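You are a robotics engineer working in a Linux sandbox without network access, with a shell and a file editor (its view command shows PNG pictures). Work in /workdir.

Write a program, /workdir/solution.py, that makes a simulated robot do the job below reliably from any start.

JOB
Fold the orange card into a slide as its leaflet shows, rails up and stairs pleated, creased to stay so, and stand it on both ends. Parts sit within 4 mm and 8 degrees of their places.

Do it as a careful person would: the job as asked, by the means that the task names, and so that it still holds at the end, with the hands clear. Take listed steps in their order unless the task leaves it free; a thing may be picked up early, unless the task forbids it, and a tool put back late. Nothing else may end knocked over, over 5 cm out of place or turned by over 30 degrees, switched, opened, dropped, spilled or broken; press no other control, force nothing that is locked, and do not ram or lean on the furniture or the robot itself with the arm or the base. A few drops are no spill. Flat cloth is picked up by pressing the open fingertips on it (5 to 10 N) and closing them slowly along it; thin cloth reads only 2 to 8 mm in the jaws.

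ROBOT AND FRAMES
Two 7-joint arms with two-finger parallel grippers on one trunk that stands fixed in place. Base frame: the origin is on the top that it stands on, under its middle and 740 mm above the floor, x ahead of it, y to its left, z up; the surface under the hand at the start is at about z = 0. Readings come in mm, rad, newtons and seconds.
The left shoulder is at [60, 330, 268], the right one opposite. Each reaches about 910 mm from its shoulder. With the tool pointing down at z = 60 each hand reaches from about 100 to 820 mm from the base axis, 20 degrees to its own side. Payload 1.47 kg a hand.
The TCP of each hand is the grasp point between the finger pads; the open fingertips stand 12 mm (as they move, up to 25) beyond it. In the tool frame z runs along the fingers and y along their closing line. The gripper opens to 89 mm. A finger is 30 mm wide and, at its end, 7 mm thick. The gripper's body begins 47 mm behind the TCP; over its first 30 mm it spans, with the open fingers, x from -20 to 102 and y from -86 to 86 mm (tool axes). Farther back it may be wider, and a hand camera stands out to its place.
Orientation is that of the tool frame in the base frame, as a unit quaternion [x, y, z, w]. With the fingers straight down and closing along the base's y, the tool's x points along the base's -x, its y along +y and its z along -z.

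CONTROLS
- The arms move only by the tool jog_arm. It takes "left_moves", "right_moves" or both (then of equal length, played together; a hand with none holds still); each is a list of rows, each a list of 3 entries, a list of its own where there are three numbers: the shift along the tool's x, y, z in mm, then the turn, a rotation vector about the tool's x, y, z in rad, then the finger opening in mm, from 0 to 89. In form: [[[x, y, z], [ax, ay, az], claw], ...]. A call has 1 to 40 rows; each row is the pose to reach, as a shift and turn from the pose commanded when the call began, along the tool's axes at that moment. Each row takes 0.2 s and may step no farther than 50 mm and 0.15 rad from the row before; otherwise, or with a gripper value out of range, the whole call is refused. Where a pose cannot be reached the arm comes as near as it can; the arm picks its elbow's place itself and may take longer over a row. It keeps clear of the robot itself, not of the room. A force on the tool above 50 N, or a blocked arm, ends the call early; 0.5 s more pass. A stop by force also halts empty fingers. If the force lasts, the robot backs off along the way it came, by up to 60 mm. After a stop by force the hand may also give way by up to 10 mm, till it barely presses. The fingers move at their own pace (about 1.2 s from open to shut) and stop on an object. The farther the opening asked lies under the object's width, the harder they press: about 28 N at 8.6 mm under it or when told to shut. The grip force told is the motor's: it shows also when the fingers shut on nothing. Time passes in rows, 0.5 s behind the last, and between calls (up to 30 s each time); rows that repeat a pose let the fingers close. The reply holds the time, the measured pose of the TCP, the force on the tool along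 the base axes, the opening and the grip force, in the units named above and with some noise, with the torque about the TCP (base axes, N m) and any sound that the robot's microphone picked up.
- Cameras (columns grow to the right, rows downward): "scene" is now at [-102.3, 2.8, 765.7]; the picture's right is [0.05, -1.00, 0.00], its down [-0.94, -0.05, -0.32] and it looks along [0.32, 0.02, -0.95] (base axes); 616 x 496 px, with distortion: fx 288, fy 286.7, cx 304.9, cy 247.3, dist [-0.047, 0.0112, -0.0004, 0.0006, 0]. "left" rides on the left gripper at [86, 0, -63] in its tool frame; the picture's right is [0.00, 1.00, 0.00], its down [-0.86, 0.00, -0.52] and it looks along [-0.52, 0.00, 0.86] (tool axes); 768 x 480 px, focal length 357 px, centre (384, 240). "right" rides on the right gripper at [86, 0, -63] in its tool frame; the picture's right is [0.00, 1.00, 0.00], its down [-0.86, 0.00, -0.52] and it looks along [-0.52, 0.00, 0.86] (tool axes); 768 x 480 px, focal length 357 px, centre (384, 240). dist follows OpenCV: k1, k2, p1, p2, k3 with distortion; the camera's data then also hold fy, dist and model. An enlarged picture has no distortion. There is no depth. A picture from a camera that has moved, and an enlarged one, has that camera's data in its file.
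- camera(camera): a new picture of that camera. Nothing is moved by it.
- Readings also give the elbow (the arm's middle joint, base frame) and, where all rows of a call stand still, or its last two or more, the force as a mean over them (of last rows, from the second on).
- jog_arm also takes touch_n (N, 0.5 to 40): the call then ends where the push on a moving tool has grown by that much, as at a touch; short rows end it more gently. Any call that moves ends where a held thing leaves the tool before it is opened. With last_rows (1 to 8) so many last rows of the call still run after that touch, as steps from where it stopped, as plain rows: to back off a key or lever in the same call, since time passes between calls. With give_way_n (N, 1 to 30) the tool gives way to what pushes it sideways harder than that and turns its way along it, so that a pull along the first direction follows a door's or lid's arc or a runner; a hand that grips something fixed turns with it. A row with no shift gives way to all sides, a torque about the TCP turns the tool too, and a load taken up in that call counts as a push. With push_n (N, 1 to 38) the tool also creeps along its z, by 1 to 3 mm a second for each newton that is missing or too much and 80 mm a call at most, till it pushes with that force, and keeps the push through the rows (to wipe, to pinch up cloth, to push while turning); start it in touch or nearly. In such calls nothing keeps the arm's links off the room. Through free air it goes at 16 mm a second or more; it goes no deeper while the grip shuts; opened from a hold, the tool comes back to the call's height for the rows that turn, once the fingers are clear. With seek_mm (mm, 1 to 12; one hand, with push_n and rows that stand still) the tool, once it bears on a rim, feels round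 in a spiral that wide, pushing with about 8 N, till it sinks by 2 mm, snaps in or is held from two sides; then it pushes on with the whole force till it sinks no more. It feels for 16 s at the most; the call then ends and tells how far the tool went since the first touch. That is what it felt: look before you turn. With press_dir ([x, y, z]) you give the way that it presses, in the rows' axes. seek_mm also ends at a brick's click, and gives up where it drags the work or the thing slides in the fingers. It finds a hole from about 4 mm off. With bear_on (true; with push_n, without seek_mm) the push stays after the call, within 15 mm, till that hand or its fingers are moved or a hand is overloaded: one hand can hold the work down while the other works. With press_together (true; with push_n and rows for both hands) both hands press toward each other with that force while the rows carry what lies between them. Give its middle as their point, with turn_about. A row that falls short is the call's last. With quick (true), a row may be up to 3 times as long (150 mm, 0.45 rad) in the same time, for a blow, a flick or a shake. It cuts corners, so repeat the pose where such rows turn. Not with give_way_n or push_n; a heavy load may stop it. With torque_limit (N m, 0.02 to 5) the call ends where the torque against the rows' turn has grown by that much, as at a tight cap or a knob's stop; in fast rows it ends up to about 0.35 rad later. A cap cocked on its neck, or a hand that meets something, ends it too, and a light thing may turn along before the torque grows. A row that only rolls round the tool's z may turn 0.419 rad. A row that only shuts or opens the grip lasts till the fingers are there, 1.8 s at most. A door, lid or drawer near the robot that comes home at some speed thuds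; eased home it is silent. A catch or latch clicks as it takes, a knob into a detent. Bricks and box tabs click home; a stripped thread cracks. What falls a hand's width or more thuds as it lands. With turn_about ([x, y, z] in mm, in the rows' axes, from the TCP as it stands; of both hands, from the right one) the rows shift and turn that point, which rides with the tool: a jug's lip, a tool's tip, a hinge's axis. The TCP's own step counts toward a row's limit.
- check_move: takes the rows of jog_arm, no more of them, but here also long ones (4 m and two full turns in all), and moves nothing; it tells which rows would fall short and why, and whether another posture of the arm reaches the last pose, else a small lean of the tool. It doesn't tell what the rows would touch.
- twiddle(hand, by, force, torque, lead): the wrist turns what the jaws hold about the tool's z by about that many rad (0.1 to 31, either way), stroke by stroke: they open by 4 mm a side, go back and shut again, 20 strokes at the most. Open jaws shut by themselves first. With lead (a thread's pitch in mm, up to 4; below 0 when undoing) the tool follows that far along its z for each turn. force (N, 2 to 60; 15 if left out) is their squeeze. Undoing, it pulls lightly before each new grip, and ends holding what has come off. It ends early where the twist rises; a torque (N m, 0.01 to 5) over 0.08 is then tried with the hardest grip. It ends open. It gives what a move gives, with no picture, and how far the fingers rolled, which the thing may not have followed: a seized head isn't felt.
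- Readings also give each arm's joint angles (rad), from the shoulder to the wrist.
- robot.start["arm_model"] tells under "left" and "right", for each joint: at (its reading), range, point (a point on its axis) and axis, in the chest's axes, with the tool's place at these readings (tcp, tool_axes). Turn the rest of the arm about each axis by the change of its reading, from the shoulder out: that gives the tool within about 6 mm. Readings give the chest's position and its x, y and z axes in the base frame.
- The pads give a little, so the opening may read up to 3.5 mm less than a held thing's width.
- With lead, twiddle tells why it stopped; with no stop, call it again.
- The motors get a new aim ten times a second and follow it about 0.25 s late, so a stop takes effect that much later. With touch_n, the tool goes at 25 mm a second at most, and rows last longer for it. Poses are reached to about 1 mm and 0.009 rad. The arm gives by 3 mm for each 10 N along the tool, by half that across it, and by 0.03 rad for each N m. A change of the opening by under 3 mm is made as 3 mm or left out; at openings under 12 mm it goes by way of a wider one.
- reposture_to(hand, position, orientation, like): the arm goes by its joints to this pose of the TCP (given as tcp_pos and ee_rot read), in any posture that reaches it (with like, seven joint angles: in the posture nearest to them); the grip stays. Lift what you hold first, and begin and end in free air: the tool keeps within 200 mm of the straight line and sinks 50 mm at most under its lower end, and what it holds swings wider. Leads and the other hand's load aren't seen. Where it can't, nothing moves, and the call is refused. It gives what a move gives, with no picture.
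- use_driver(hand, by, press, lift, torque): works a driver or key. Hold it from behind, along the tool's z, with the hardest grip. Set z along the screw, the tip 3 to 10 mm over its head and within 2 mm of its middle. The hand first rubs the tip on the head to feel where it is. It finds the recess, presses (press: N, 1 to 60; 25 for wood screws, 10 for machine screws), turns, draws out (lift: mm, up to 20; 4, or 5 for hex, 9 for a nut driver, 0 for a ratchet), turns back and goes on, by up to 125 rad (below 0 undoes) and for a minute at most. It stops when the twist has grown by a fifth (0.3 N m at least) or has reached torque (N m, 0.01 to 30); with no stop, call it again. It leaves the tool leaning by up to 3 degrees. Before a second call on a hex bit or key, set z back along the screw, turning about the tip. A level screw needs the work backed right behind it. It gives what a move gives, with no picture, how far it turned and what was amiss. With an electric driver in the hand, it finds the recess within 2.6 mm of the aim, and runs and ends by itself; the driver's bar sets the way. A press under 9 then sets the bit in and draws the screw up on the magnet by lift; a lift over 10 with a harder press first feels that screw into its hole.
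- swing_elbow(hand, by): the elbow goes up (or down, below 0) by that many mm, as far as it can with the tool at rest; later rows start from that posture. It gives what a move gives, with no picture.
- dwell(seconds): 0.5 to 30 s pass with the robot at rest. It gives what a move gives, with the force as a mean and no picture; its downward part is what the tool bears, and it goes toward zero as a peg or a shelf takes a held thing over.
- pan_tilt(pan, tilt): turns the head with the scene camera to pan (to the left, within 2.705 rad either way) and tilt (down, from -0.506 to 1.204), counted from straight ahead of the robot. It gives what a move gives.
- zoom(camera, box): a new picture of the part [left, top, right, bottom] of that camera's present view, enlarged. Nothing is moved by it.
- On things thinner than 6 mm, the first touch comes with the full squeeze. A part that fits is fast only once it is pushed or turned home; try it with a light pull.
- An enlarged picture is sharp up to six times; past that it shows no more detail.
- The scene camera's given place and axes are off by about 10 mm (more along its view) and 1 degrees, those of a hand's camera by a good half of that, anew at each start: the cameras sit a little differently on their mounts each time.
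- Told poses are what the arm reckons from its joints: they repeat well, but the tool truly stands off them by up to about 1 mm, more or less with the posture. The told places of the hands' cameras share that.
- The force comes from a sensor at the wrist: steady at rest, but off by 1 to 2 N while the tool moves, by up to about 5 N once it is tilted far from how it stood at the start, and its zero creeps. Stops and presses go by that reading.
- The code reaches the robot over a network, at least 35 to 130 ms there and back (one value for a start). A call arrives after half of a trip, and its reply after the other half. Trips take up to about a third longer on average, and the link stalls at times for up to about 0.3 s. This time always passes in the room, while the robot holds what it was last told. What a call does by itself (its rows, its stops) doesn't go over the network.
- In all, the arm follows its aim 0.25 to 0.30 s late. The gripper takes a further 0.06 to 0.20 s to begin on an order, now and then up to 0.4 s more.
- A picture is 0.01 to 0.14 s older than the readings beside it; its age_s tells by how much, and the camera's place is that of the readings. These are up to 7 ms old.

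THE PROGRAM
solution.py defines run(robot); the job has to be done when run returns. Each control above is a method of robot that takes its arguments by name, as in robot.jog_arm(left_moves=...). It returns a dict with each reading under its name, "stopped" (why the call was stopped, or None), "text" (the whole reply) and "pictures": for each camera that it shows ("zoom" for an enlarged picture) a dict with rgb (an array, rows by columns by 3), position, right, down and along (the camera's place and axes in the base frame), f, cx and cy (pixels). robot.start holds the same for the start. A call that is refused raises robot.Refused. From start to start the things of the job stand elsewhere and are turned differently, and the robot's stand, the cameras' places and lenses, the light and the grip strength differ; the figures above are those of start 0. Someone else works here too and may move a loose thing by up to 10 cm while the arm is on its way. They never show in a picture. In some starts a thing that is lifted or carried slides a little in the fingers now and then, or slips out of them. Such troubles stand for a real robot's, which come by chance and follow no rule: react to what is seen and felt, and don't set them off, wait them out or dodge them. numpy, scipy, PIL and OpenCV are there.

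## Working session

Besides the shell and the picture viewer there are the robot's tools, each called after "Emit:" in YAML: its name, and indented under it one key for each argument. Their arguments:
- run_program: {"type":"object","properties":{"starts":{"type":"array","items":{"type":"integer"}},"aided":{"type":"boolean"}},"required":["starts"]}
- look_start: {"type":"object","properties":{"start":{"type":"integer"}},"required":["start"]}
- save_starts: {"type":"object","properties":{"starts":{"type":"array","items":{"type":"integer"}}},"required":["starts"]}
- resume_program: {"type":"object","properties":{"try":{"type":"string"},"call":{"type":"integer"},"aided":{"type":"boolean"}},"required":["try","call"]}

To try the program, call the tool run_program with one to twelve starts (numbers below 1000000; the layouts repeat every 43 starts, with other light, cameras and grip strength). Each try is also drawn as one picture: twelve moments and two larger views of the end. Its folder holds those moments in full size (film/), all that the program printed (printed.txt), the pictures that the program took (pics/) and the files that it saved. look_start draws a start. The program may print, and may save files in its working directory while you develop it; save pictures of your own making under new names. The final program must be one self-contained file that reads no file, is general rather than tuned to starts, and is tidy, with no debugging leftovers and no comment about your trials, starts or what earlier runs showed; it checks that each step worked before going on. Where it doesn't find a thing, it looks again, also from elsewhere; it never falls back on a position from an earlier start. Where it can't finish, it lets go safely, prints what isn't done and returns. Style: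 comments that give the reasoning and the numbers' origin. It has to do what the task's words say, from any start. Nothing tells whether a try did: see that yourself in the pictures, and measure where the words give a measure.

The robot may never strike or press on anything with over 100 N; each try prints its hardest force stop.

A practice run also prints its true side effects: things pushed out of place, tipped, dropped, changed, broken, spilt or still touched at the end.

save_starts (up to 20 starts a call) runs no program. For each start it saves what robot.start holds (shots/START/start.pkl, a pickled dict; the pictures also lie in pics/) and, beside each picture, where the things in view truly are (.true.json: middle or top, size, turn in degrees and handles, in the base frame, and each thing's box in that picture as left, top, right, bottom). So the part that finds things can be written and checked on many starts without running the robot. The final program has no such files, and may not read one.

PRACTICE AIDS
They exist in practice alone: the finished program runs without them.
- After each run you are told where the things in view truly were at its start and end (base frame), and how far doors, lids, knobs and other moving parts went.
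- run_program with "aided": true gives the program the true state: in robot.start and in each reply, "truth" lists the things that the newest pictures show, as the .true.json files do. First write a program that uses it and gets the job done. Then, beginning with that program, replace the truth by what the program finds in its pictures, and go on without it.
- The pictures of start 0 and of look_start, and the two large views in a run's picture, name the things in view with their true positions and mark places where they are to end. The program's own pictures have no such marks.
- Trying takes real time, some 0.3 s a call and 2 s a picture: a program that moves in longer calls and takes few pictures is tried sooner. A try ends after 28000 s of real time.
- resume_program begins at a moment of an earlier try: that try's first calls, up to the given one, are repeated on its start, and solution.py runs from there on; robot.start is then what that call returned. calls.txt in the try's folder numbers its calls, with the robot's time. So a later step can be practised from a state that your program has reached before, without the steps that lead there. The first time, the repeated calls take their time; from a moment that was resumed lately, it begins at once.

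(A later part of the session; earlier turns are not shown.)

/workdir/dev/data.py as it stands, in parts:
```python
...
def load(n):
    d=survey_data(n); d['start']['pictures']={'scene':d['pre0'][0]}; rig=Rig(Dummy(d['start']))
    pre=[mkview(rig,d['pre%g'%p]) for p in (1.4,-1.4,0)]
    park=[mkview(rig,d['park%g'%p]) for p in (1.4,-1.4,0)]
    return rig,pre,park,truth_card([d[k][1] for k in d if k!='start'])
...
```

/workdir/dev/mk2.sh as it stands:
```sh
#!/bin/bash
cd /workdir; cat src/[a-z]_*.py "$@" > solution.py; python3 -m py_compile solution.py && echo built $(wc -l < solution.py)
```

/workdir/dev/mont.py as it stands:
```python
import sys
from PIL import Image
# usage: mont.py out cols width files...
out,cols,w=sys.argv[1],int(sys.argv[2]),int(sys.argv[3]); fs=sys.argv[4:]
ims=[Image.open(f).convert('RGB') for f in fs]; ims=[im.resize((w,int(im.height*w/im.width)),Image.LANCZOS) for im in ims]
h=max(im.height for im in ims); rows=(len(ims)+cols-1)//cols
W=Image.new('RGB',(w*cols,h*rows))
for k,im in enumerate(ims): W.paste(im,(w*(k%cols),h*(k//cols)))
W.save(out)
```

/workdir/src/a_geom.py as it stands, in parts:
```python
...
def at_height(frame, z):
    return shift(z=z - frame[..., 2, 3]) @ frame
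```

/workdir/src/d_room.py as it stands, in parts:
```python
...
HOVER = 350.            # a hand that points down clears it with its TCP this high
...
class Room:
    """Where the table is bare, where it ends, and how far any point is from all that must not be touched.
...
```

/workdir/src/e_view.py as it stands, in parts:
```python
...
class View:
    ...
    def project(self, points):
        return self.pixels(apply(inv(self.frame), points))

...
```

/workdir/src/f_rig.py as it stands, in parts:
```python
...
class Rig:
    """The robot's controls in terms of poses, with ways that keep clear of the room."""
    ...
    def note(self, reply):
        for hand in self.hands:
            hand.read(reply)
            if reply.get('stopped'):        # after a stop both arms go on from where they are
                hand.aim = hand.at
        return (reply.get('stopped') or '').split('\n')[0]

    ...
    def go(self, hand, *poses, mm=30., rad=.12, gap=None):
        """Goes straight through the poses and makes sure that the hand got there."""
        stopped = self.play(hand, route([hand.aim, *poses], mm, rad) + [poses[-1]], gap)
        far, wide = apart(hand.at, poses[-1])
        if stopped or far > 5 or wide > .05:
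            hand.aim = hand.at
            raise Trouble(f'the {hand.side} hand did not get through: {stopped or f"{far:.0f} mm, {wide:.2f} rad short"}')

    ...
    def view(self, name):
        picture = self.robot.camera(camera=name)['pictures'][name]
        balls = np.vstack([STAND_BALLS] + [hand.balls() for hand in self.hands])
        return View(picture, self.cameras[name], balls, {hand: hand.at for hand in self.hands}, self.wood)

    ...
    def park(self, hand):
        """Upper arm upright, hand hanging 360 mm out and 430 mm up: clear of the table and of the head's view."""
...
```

View /tmp/m.png

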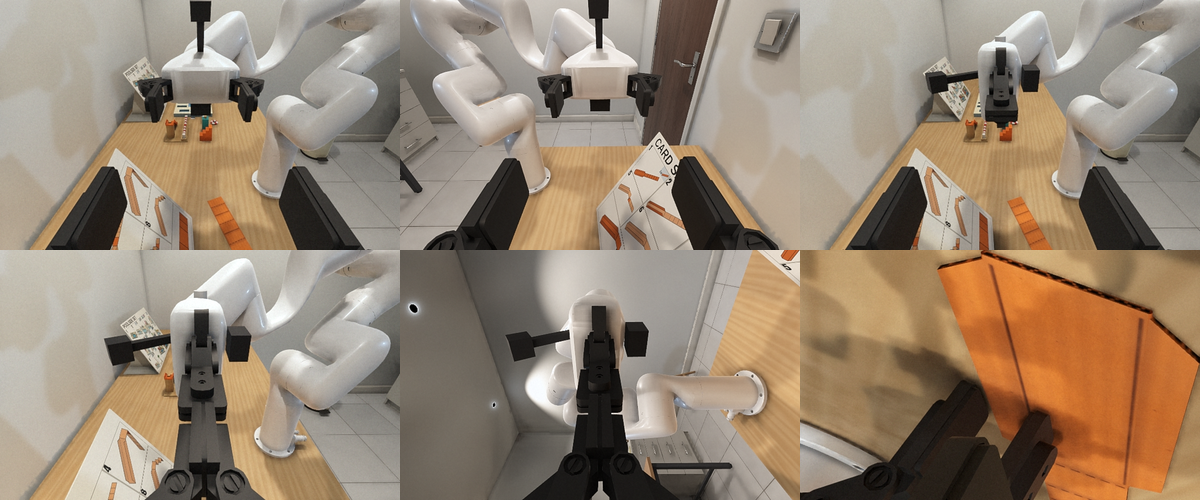

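```bash
cd /workdir && cat dev/s2.py | head -30; python3 - <<'E'
import json
for n in (0,1,2,3):
  d=json.load(open(f'/workdir/shots/{n}/pics/000_scene.true.json'))
  for t in d['things']:
    if 'leaf' in t['name'] or 'instr' in t['name']: print(n,t)
E
```

```text
import pickle
def run(robot):
    rig=Rig(robot); out={'start':{k:v for k,v in robot.start.items() if k!='pictures'}}
    def shot(tag,name='scene'):
        r=robot.camera(camera=name); out[tag]=(r['pictures'][name],r.get('truth'),{k:v for k,v in rig.last.items() if k.startswith(SIDES)})
        return View(r['pictures'][name], rig.cameras[name], np.zeros((0,4)), {})
    old=rig.note
    def note(r): rig.last=r; return old(r)
    rig.note=note
    for h in rig.hands:
        if h.at[2,3]<HOVER+20: rig.go(h,at_height(h.aim,HOVER+20))
    for pan in (1.4,-1.4,0):
        rig.note(robot.pan_tilt(pan=pan,tilt=1.2)); rig.room.add(shot('pre%g'%pan))
    rig.room.measure()
    for h in rig.hands: rig.park(h)
    L,R=rig.hands
    def aim(eye,at,up=Z):
        a=unit(np.subtract(at,eye)); r=unit(np.cross(a,up)); d=np.cross(a,r)
        mount=pose(np.c_[(0,1,0),unit((-.86,0,-.52)),unit((-.52,0,.86))],(86,0,-63))
        return pose(np.c_[r,d,a],eye)@inv(mount)
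    for k,(eye,at) in enumerate([((420,160,200),(0,0,150)),((400,60,450),(0,-100,450)),((330,150,420),(0,-330,350)),((-120,420,560),(-80,0,400)),((180,200,400),(0,0,100))]):
        try: rig.reach(L,[aim(eye,at)],89); shot('v%d'%k,'left')
        except Trouble as t: print(k,t)
    pickle.dump(out,open('side.pkl','wb'))
0 {'name': 'slide leaflet', 'centre': [401.0, 15.0, 133.0], 'size': [420.0, 193.0, 265.0], 'yaw': -84.0, 'tilt': 0, 'foot_top_z': [0.0, 265.0], 'box': [214, 88, 401, 208]}
1 {'name': 'slide leaflet', 'centre': [429.0, -17.0, 133.0], 'size': [420.0, 193.0, 265.0], 'yaw': -107.0, 'tilt': 0, 'foot_top_z': [0.0, 265.0], 'box': [304, 113, 486, 276]}
2 {'name': 'slide leaflet', 'centre': [375.0, 1.0, 133.0], 'size': [420.0, 193.0, 265.0], 'yaw': -107.0, 'tilt': 0, 'foot_top_z': [0.0, 265.0], 'box': [262, 114, 461, 287]}
3 {'name': 'slide leaflet', 'centre': [467.0, -60.0, 133.0], 'size': [420.0, 193.0, 265.0], 'yaw': -82.0, 'tilt': 0, 'foot_top_z': [0.0, 265.0], 'box': [210, 177, 341, 290]}
```

```bash
cd /workdir && cat > dev/s3.py <<'E'
def run(robot):
    rig=Rig(robot); views=[]
    for h in rig.hands:
        if h.at[2,3]<HOVER+20: rig.go(h,at_height(h.aim,HOVER+20))
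    for pan in (1.4,-1.4,0):
        rig.note(robot.pan_tilt(pan=pan,tilt=1.2)); views.append(rig.view('scene'))
    rig.room=Room(views)
    for h in rig.hands: rig.park(h)
    v=rig.view('scene')
    for k,p in enumerate([(370,-150,70),(370,-50,70),(380,50,70),(380,15,130)]):
        c=v.project(np.array([p],float))[0]; w=40 if k<3 else 105
        robot.zoom(camera='scene',box=[int(c[0]-w),int(c[1]-w*.8),int(c[0]+w),int(c[1]+w*.8)])
E
dev/mk2.sh dev/s3.py
```

```text
built 915
```

Emit:
run_program:
  starts: [0]
  aided: true

```text
start 0: the program ran to its end; ended at 18 s after 17 calls; force stops 0; side effects: none; picture: runs/037_start0/film.png
truly, at the start (base frame, mm): orange card slide middle [161.0, -23.0, 1.0], turned -69.0 degrees; slide leaflet middle [401.0, 15.0, 133.0], turned -84.0 degrees; orange card slide bottom riser middle [252.0, -255.0, 1.0], turned to -0.0 degrees (shut -94.0, open 0.0); orange card slide lower tread middle [242.0, -229.0, 1.0], turned to -0.0 degrees (shut 94.0, open 0.0); orange card slide middle riser middle [232.0, -203.0, 1.0], turned to -0.0 degrees (shut -94.0, open 0.0); orange card slide upper tread middle [221.0, -177.0, 1.0], turned to -0.0 degrees (shut 94.0, open 0.0); orange card slide top riser middle [211.0, -151.0, 1.0], turned to -0.0 degrees (shut -94.0, open 0.0); orange card slide platform middle [198.0, -118.0, 1.0], turned to -0.0 degrees (shut -42.0, open 0.0); water chute middle [438.0, -667.0, 48.0], turned -90.0 degrees; tower staircase middle [275.0, -600.0, 35.0], turned -90.0 degrees; wooden parts holder middle [410.0, -675.0, 44.0], turned -90.0 degrees
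truly, at the end (base frame, mm): orange card slide middle [161.0, -23.0, 1.0], turned -69.0 degrees; water chute middle [438.0, -667.0, 48.0], turned -90.0 degrees; tower staircase middle [275.0, -600.0, 35.0], turned -90.0 degrees; slide tower middle [275.0, -680.0, 41.0], turned -90.0 degrees; beaded lane line middle [375.0, -675.0, 23.0], turned -90.0 degrees
truly, parts that move: orange card slide bottom riser turns from -94 (shut) to 0 (open) degrees: -0 at the start, -0 to -0 on the way, -0 at the end; orange card slide lower tread turns from 94 (shut) to 0 (open) degrees: -0 at the start, -0 to -0 on the way, -0 at the end; orange card slide middle riser turns from -94 (shut) to 0 (open) degrees: -0 at the start, -0 to -0 on the way, -0 at the end; orange card slide upper tread turns from 94 (shut) to 0 (open) degrees: -0 at the start, -0 to -0 on the way, -0 at the end; orange card slide top riser turns from -94 (shut) to 0 (open) degrees: -0 at the start, -0 to -0 on the way, -0 at the end; orange card slide platform turns from -42 (shut) to 0 (open) degrees: -0 at the start, -0 to -0 on the way, -0 at the end
```

```bash
cd /workdir && ls runs/037_start0/pics/*zoom.png && python3 dev/mont.py /tmp/m.png 2 750 runs/037_start0/pics/*zoom.png
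```

```text
runs/037_start0/pics/016_zoom.png
runs/037_start0/pics/017_zoom.png
runs/037_start0/pics/018_zoom.png
runs/037_start0/pics/019_zoom.png
```

View /tmp/m.png

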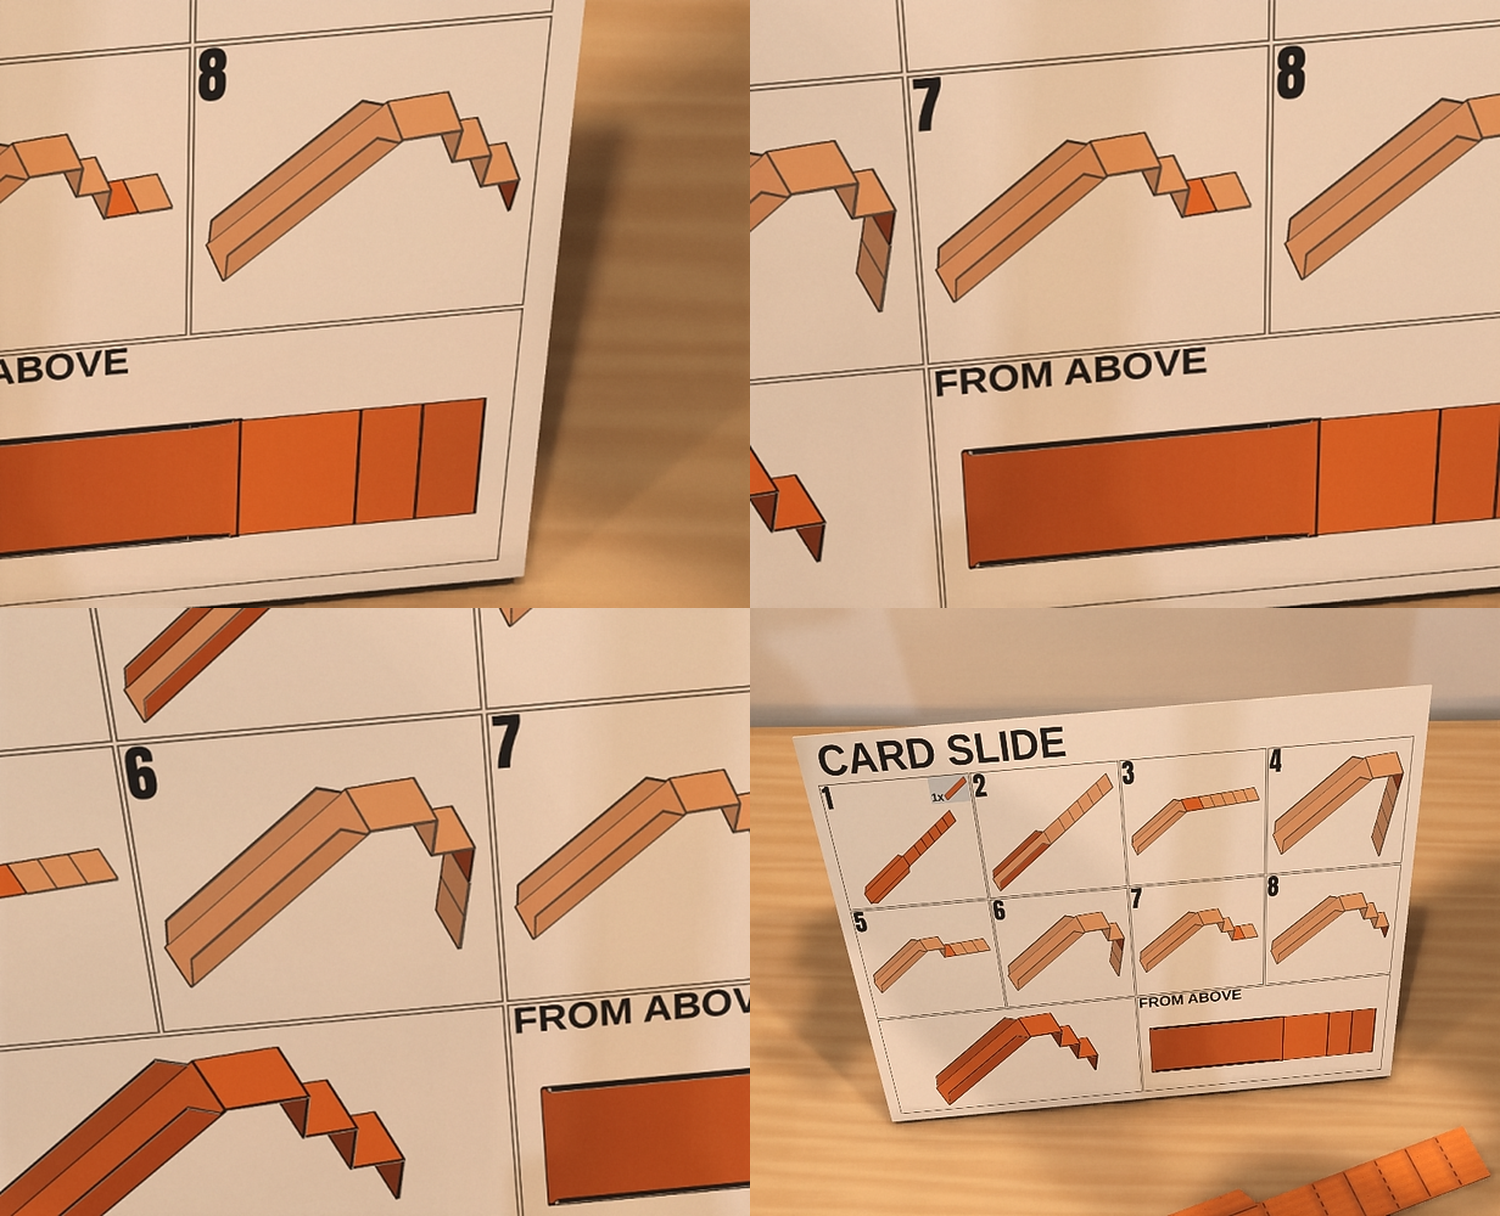

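```bash
cd /workdir && for r in 021 022 024 030 031; do echo == $r; grep -h -E "14[0-9]\.[0-9]" runs/${r}_start*/printed.txt | cut -c1-200 | head -14; done
```

```text
== 021
to -156 top [-0.7, -140.0, -6.5, -15.2, -0.0, 6.0, 0.0, 0.2] hold 0 M -0.04 -0.04 rest -80.6 [0.3, -1.3, -2.4, -80.6, -0.3, -0.0] 
to -156 top [-0.3, -140.0, -6.2, -15.9, -0.0, 5.9, 0.0, 0.2] hold 25 M -0.03 -0.02 rest -83.6 [0.4, -1.4, -5.1, -83.6, 0.0, -0.0] 
== 022
[0.5, -2.5, -4.6, -140.0, -0.2, -0.0]
== 024
[-140.0, -0.5, -0.0, 0.0, -0.0, -0.0]
[-140.0, -0.6, -0.2, -0.1, -0.0, -0.0]
[-140.0, -0.5, -0.3, -0.1, -0.0, -0.0]
== 030
k1 150 [-37.7, -86.2, 148.1, 0.0, 0.0, -0.0] F [0.4 1.5 1.6] 2.1 2.1 
k2 -143 [-37.7, -80.0, 86.2, -140.0, -0.3, -0.0] F [2.6 2.8 2.9] 2.1 2.1 
held [-37.7, -80.0, 86.2, -140.0, -0.4, -0.0] F [2.6 2.9 3.1] 2.1 2.1 
== 031
k3 (-140, 130, -100, 60) [-37.7, -140.0, 132.4, -97.6, 54.6, 0.9] F [0.  2.1 2. ] 2.1 2.1 
k3 (-140, 130, -100, 100) [-37.7, -140.0, 132.7, -98.3, 95.4, 0.4] F [0.6 1.3 1.7] 2.1 2.1 
k4 (-140, 125, -140, 125, -15) [-37.7, -140.0, 124.1, -140.0, 129.0, -17.5] F [1.5 2.2 2.1] 2.1 2.1 
k4 (-140, 125, -140, 125, -30) [-37.7, -140.0, 125.9, -140.0, 125.8, -31.1] F [1.6 2.5 1.9] 2.1 2.1 
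k4 (-140, 125, -140, 125, -60) [-37.7, -140.0, 126.4, -140.0, 127.2, -63.2] F [1.1 1.9 1.9] 2.1 2.1 
k4 (-140, 125, -140, 125, -100) [-37.7, -140.0, 130.2, -140.0, 122.6, -102.6] F [1.1 1.6 1.6] 2.1 2.1 
k4 (-140, 125, -140, 125, -130) [-37.7, -139.8, 131.8, -140.0, 118.9, -130.6] F [1.3 1.8 1.6] 2.1 2.1 
k4 (-140, 125, -140, 125, -143) [-37.7, -139.8, 131.9, -140.0, 118.9, -130.7] F [1.3 1.7 1.7] 2.1 2.1 
held [-37.7, -139.8, 131.9, -140.0, 118.9, -130.8] F [1.2 1.6 1.7] 2.1 2.1 
```

```bash
cd /workdir && cat dev/e11.py | cut -c1-220; for r in 023_start69 023_start112; do echo == $r; cut -c1-170 runs/$r/printed.txt | tail -12; done
```

```text
def run(robot):
    b = pick26(robot); A,B='left','right'
    K=b.cmd[A]@inv(GA)
    def mk(uk,d,dep): return lambda a,dd=0: K@about([uk,0,0],[0,1,0],np.radians(-a))@tool([uk+d+15,24-dep+dd+tipz(2),0],[0,-1,0],[-1,0,0])
    def cycle(G,name,now,to,hold=0,via=(),sb=40):
        b.go(B,G(now)); b.grip(B,0); still(b,B,2)
        for t in list(via)+[to]:
            b.play({B:[(T,0) for T in arc(G,now,t,6)]+[(G(t),0)]*2}); st=(b.last['stopped'] or '')[:50]; now=t
        top=ang(b,[B]).get(name); M=b.last['right_ft_torque'][2]
        for i in range(int(np.ceil(hold/30))): b.note(robot.dwell(seconds=min(30,hold)))
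        back=to+sb
        b.play({B:[(T,0) for T in arc(G,to,back,4)]}); b.grip(B,30); b.go(B,G(back,50),mm=8); still(b,B,3)
        a=ang(b,[B]); now=a[name]; print('to',to,'top',top,'M',M,'hold',hold,'via',via,'rest',now,[a.get(n) for n in NAMES],st)
        b.play({B:[(G(x,50),30) for x in np.linspace(back,now,14)]})
        return now
    G=mk(160,17,9)
    b.grip(B,30); settle(b,B,[G(0,90),G(0),G(60)]+arc(G,60,-160,20))
    now=cycle(G,'platform',0,-141,12)
    now=cycle(G,'platform',now,-141,12,via=(30,-141,30))
    now=cycle(G,'platform',now,-141,90)
== 023_start69
station l t38.4 [430.1 170.5 339.7] err [ 0.1  0.5 -0.3] 0.16deg F [-0.1  0.  -0.1] M [0.01, 0.02, 0.0] gap 2.0 24.4 
posture right [-0.57  0.38  1.77  1.32 -0.39  1.88 -0.17] 0.4360807080149991
to -141 top -140.0 M -0.19 hold 12 via () rest -83.4 [-83.4, -0.6, 0.2, 0.0, -0.0, -0.0] 
to -141 top -140.0 M -0.23 hold 12 via (30, -141, 30) rest -83.4 [-83.4, -0.9, 0.1, 0.0, -0.0, -0.0] 
to -141 top -140.0 M -0.15 hold 90 via () rest -83.5 [-83.5, -0.7, 0.1, 0.0, -0.0, -0.0] 
== 023_start112
station l t37.8 [430.4 170.6 339.3] err [ 0.4  0.6 -0.7] 0.06deg F [ 0.1  0.2 -0.8] M [-0.07, 0.05, -0.07] gap 1.9 22.2 
posture right [-0.57  0.38  1.77  1.32 -0.39  1.88 -0.17] 0.43594199706395154
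to -141 top -140.0 M -0.23 hold 12 via () rest -83.5 [-83.5, -0.9, -0.2, -0.0, -0.0, -0.0] 
to -141 top -140.0 M -0.29 hold 12 via (30, -141, 30) rest -83.5 [-83.5, -0.8, -0.1, -0.0, -0.0, -0.0] 
to -141 top -140.0 M -0.19 hold 90 via () rest -83.7 [-83.7, -0.9, -0.1, -0.0, -0.0, -0.0] 
```

```bash
cd /workdir && cut -c1-230 dev/e7.py | head -50; cut -c1-200 dev/e15.py | head -24
```

```text
def card2(x,y,deg): return pose(rotm([0,0,np.radians(deg)]), [x,y,0])
def run(robot):
    b = Bot(robot); h='left'; g=53
    def rel(tag):
        b.pic('scene'); b.pic('left'); C=card_truth(b); D=inv(C)@b.at(h)
        print(tag,'uv',D[:2,3],'ang %.1f'%np.degrees(np.arctan2(D[1,0],D[0,0])),'F',b.force(h),'z',b.at(h)[2,3], b.last[h+'_finger_gap'],(b.last['stopped'] or '')[:60]); return C
    b.pic('scene'); C = card_truth(b)
    C=C@shift([0,0,0])
    # first with the chute's middle well clear of the post
    H=lambda w,u=171: tool([u,0,w+tipz(g)],[0,0,-1],[1,0,0])
    b.go(h, C@H(200,90), g); b.go(h, C@H(150,176)); b.go(h, C@H(5,176)); b.show('pre',[h])
    b.go(h, C@H(-3,176), mm=1, touch_n=2); b.show('touch',[h]); w=b.at(h)[2,3]-tipz(g)-.6; print(w)
    b.go(h, C@H(w,176)); still(b,h); rel('down')
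    C2=card2(385,150,-140)
    P0=C@H(w); P1=C2@H(w)
    b.go(h,P0,mm=3)
    for s in (.33,.66,1):
        b.go(h, between(P0,P1,s), mm=6); rel('%s'%s)
    b.go(h, C2@H(150)); C3=rel('up'); print(C3[:3,3])
    if np.linalg.norm(C3[:3,3]-C2[:3,3])>22: return
    G=lambda u,w=0.9: C3@tool([u-24.4,0,w],[1,0,0],[0,1,0])
    b.repost(h, G(-40,120), like=[0.36,0.47,-0.57,2.55,0.95,1.88,-1.57]); b.show('rep',[h]); print(b.last['left_joint angles'])
    b.go(h, G(-20), 20); savepic('pre', b.pic('left')); b.show('pre',[h])
    if b.last['stopped']: return
    b.go(h, G(22), mm=8); b.show('in',[h]); b.grip(h,0); still(b,h); b.show('shut',[h])
    b.go(h, G(22,60), mm=10); b.show('lift',[h]); savepic('lift', b.pic('left')); b.pic('scene'); print(angles(b))
    b.go(h, G(22,340)); b.pic('left'); print(angles(b))
    S=tool([430,170,340],[-.3,-.95,0],[0,0,1]); 
    b.go(h, S); b.show('station',[h]); print(b.last['left_joint angles']); savepic('st', b.pic('left')); b.pic('scene'); print(angles(b))
def run(robot):
    b = Bot(robot); A,B='left','right'; b.gap[A]=0
    for h in SIDES: ARMS[h]=Arm(MODEL,h)
    ga=shift([0,3.5,0])@GA; K=b.cmd[A]@inv(ga); s=-1
    gp=lambda x,dd=0: tool([176.5,s*(24-14+dd+tipz(2)),0],[0,-s,0],[x,0,0])
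    GG=lambda x: (lambda t,dd=0: K@about([160,0,0],[0,1,0],np.radians(-t))@gp(x,dd))
    b.grip(B,26)
    i=settle2(b,B,[[G(0,70),G(0)]+arc(G,0,-80,20) for G in (GG(1),GG(-1))]); x=(1,-1)[i]; G=GG(x)
    b.go(B,G(0),mm=15); b.grip(B,0); still(b,B,2)
    b.play({B:[(T,0) for T in arc(G,0,-77,5)]+[(G(-77),0)]*2}); rep(b,'H1',(B,'scene')); b.note(robot.dwell(seconds=12))
    b.play({B:[(T,0) for T in arc(G,-77,-47,5)]}); b.grip(A,10); b.go(A,K@shift([-70,0,0])@ga,mm=10); rep(b,'handed',(B,'scene'))
    b.go(A,shift([0,200,100])@b.cmd[A])
    gp=gp(x); print('x',x)
    P=tool([300,0,420],[-1,0,0],[0,0,1])@shift([-204,0,0]) # u up, printed side toward the robot
    print(P)
    settle2(b,B,[[P@gp]]); b.show('st'); rep(b,'st',(B,'scene'))
    savepic('st',b.pic('scene'))
```

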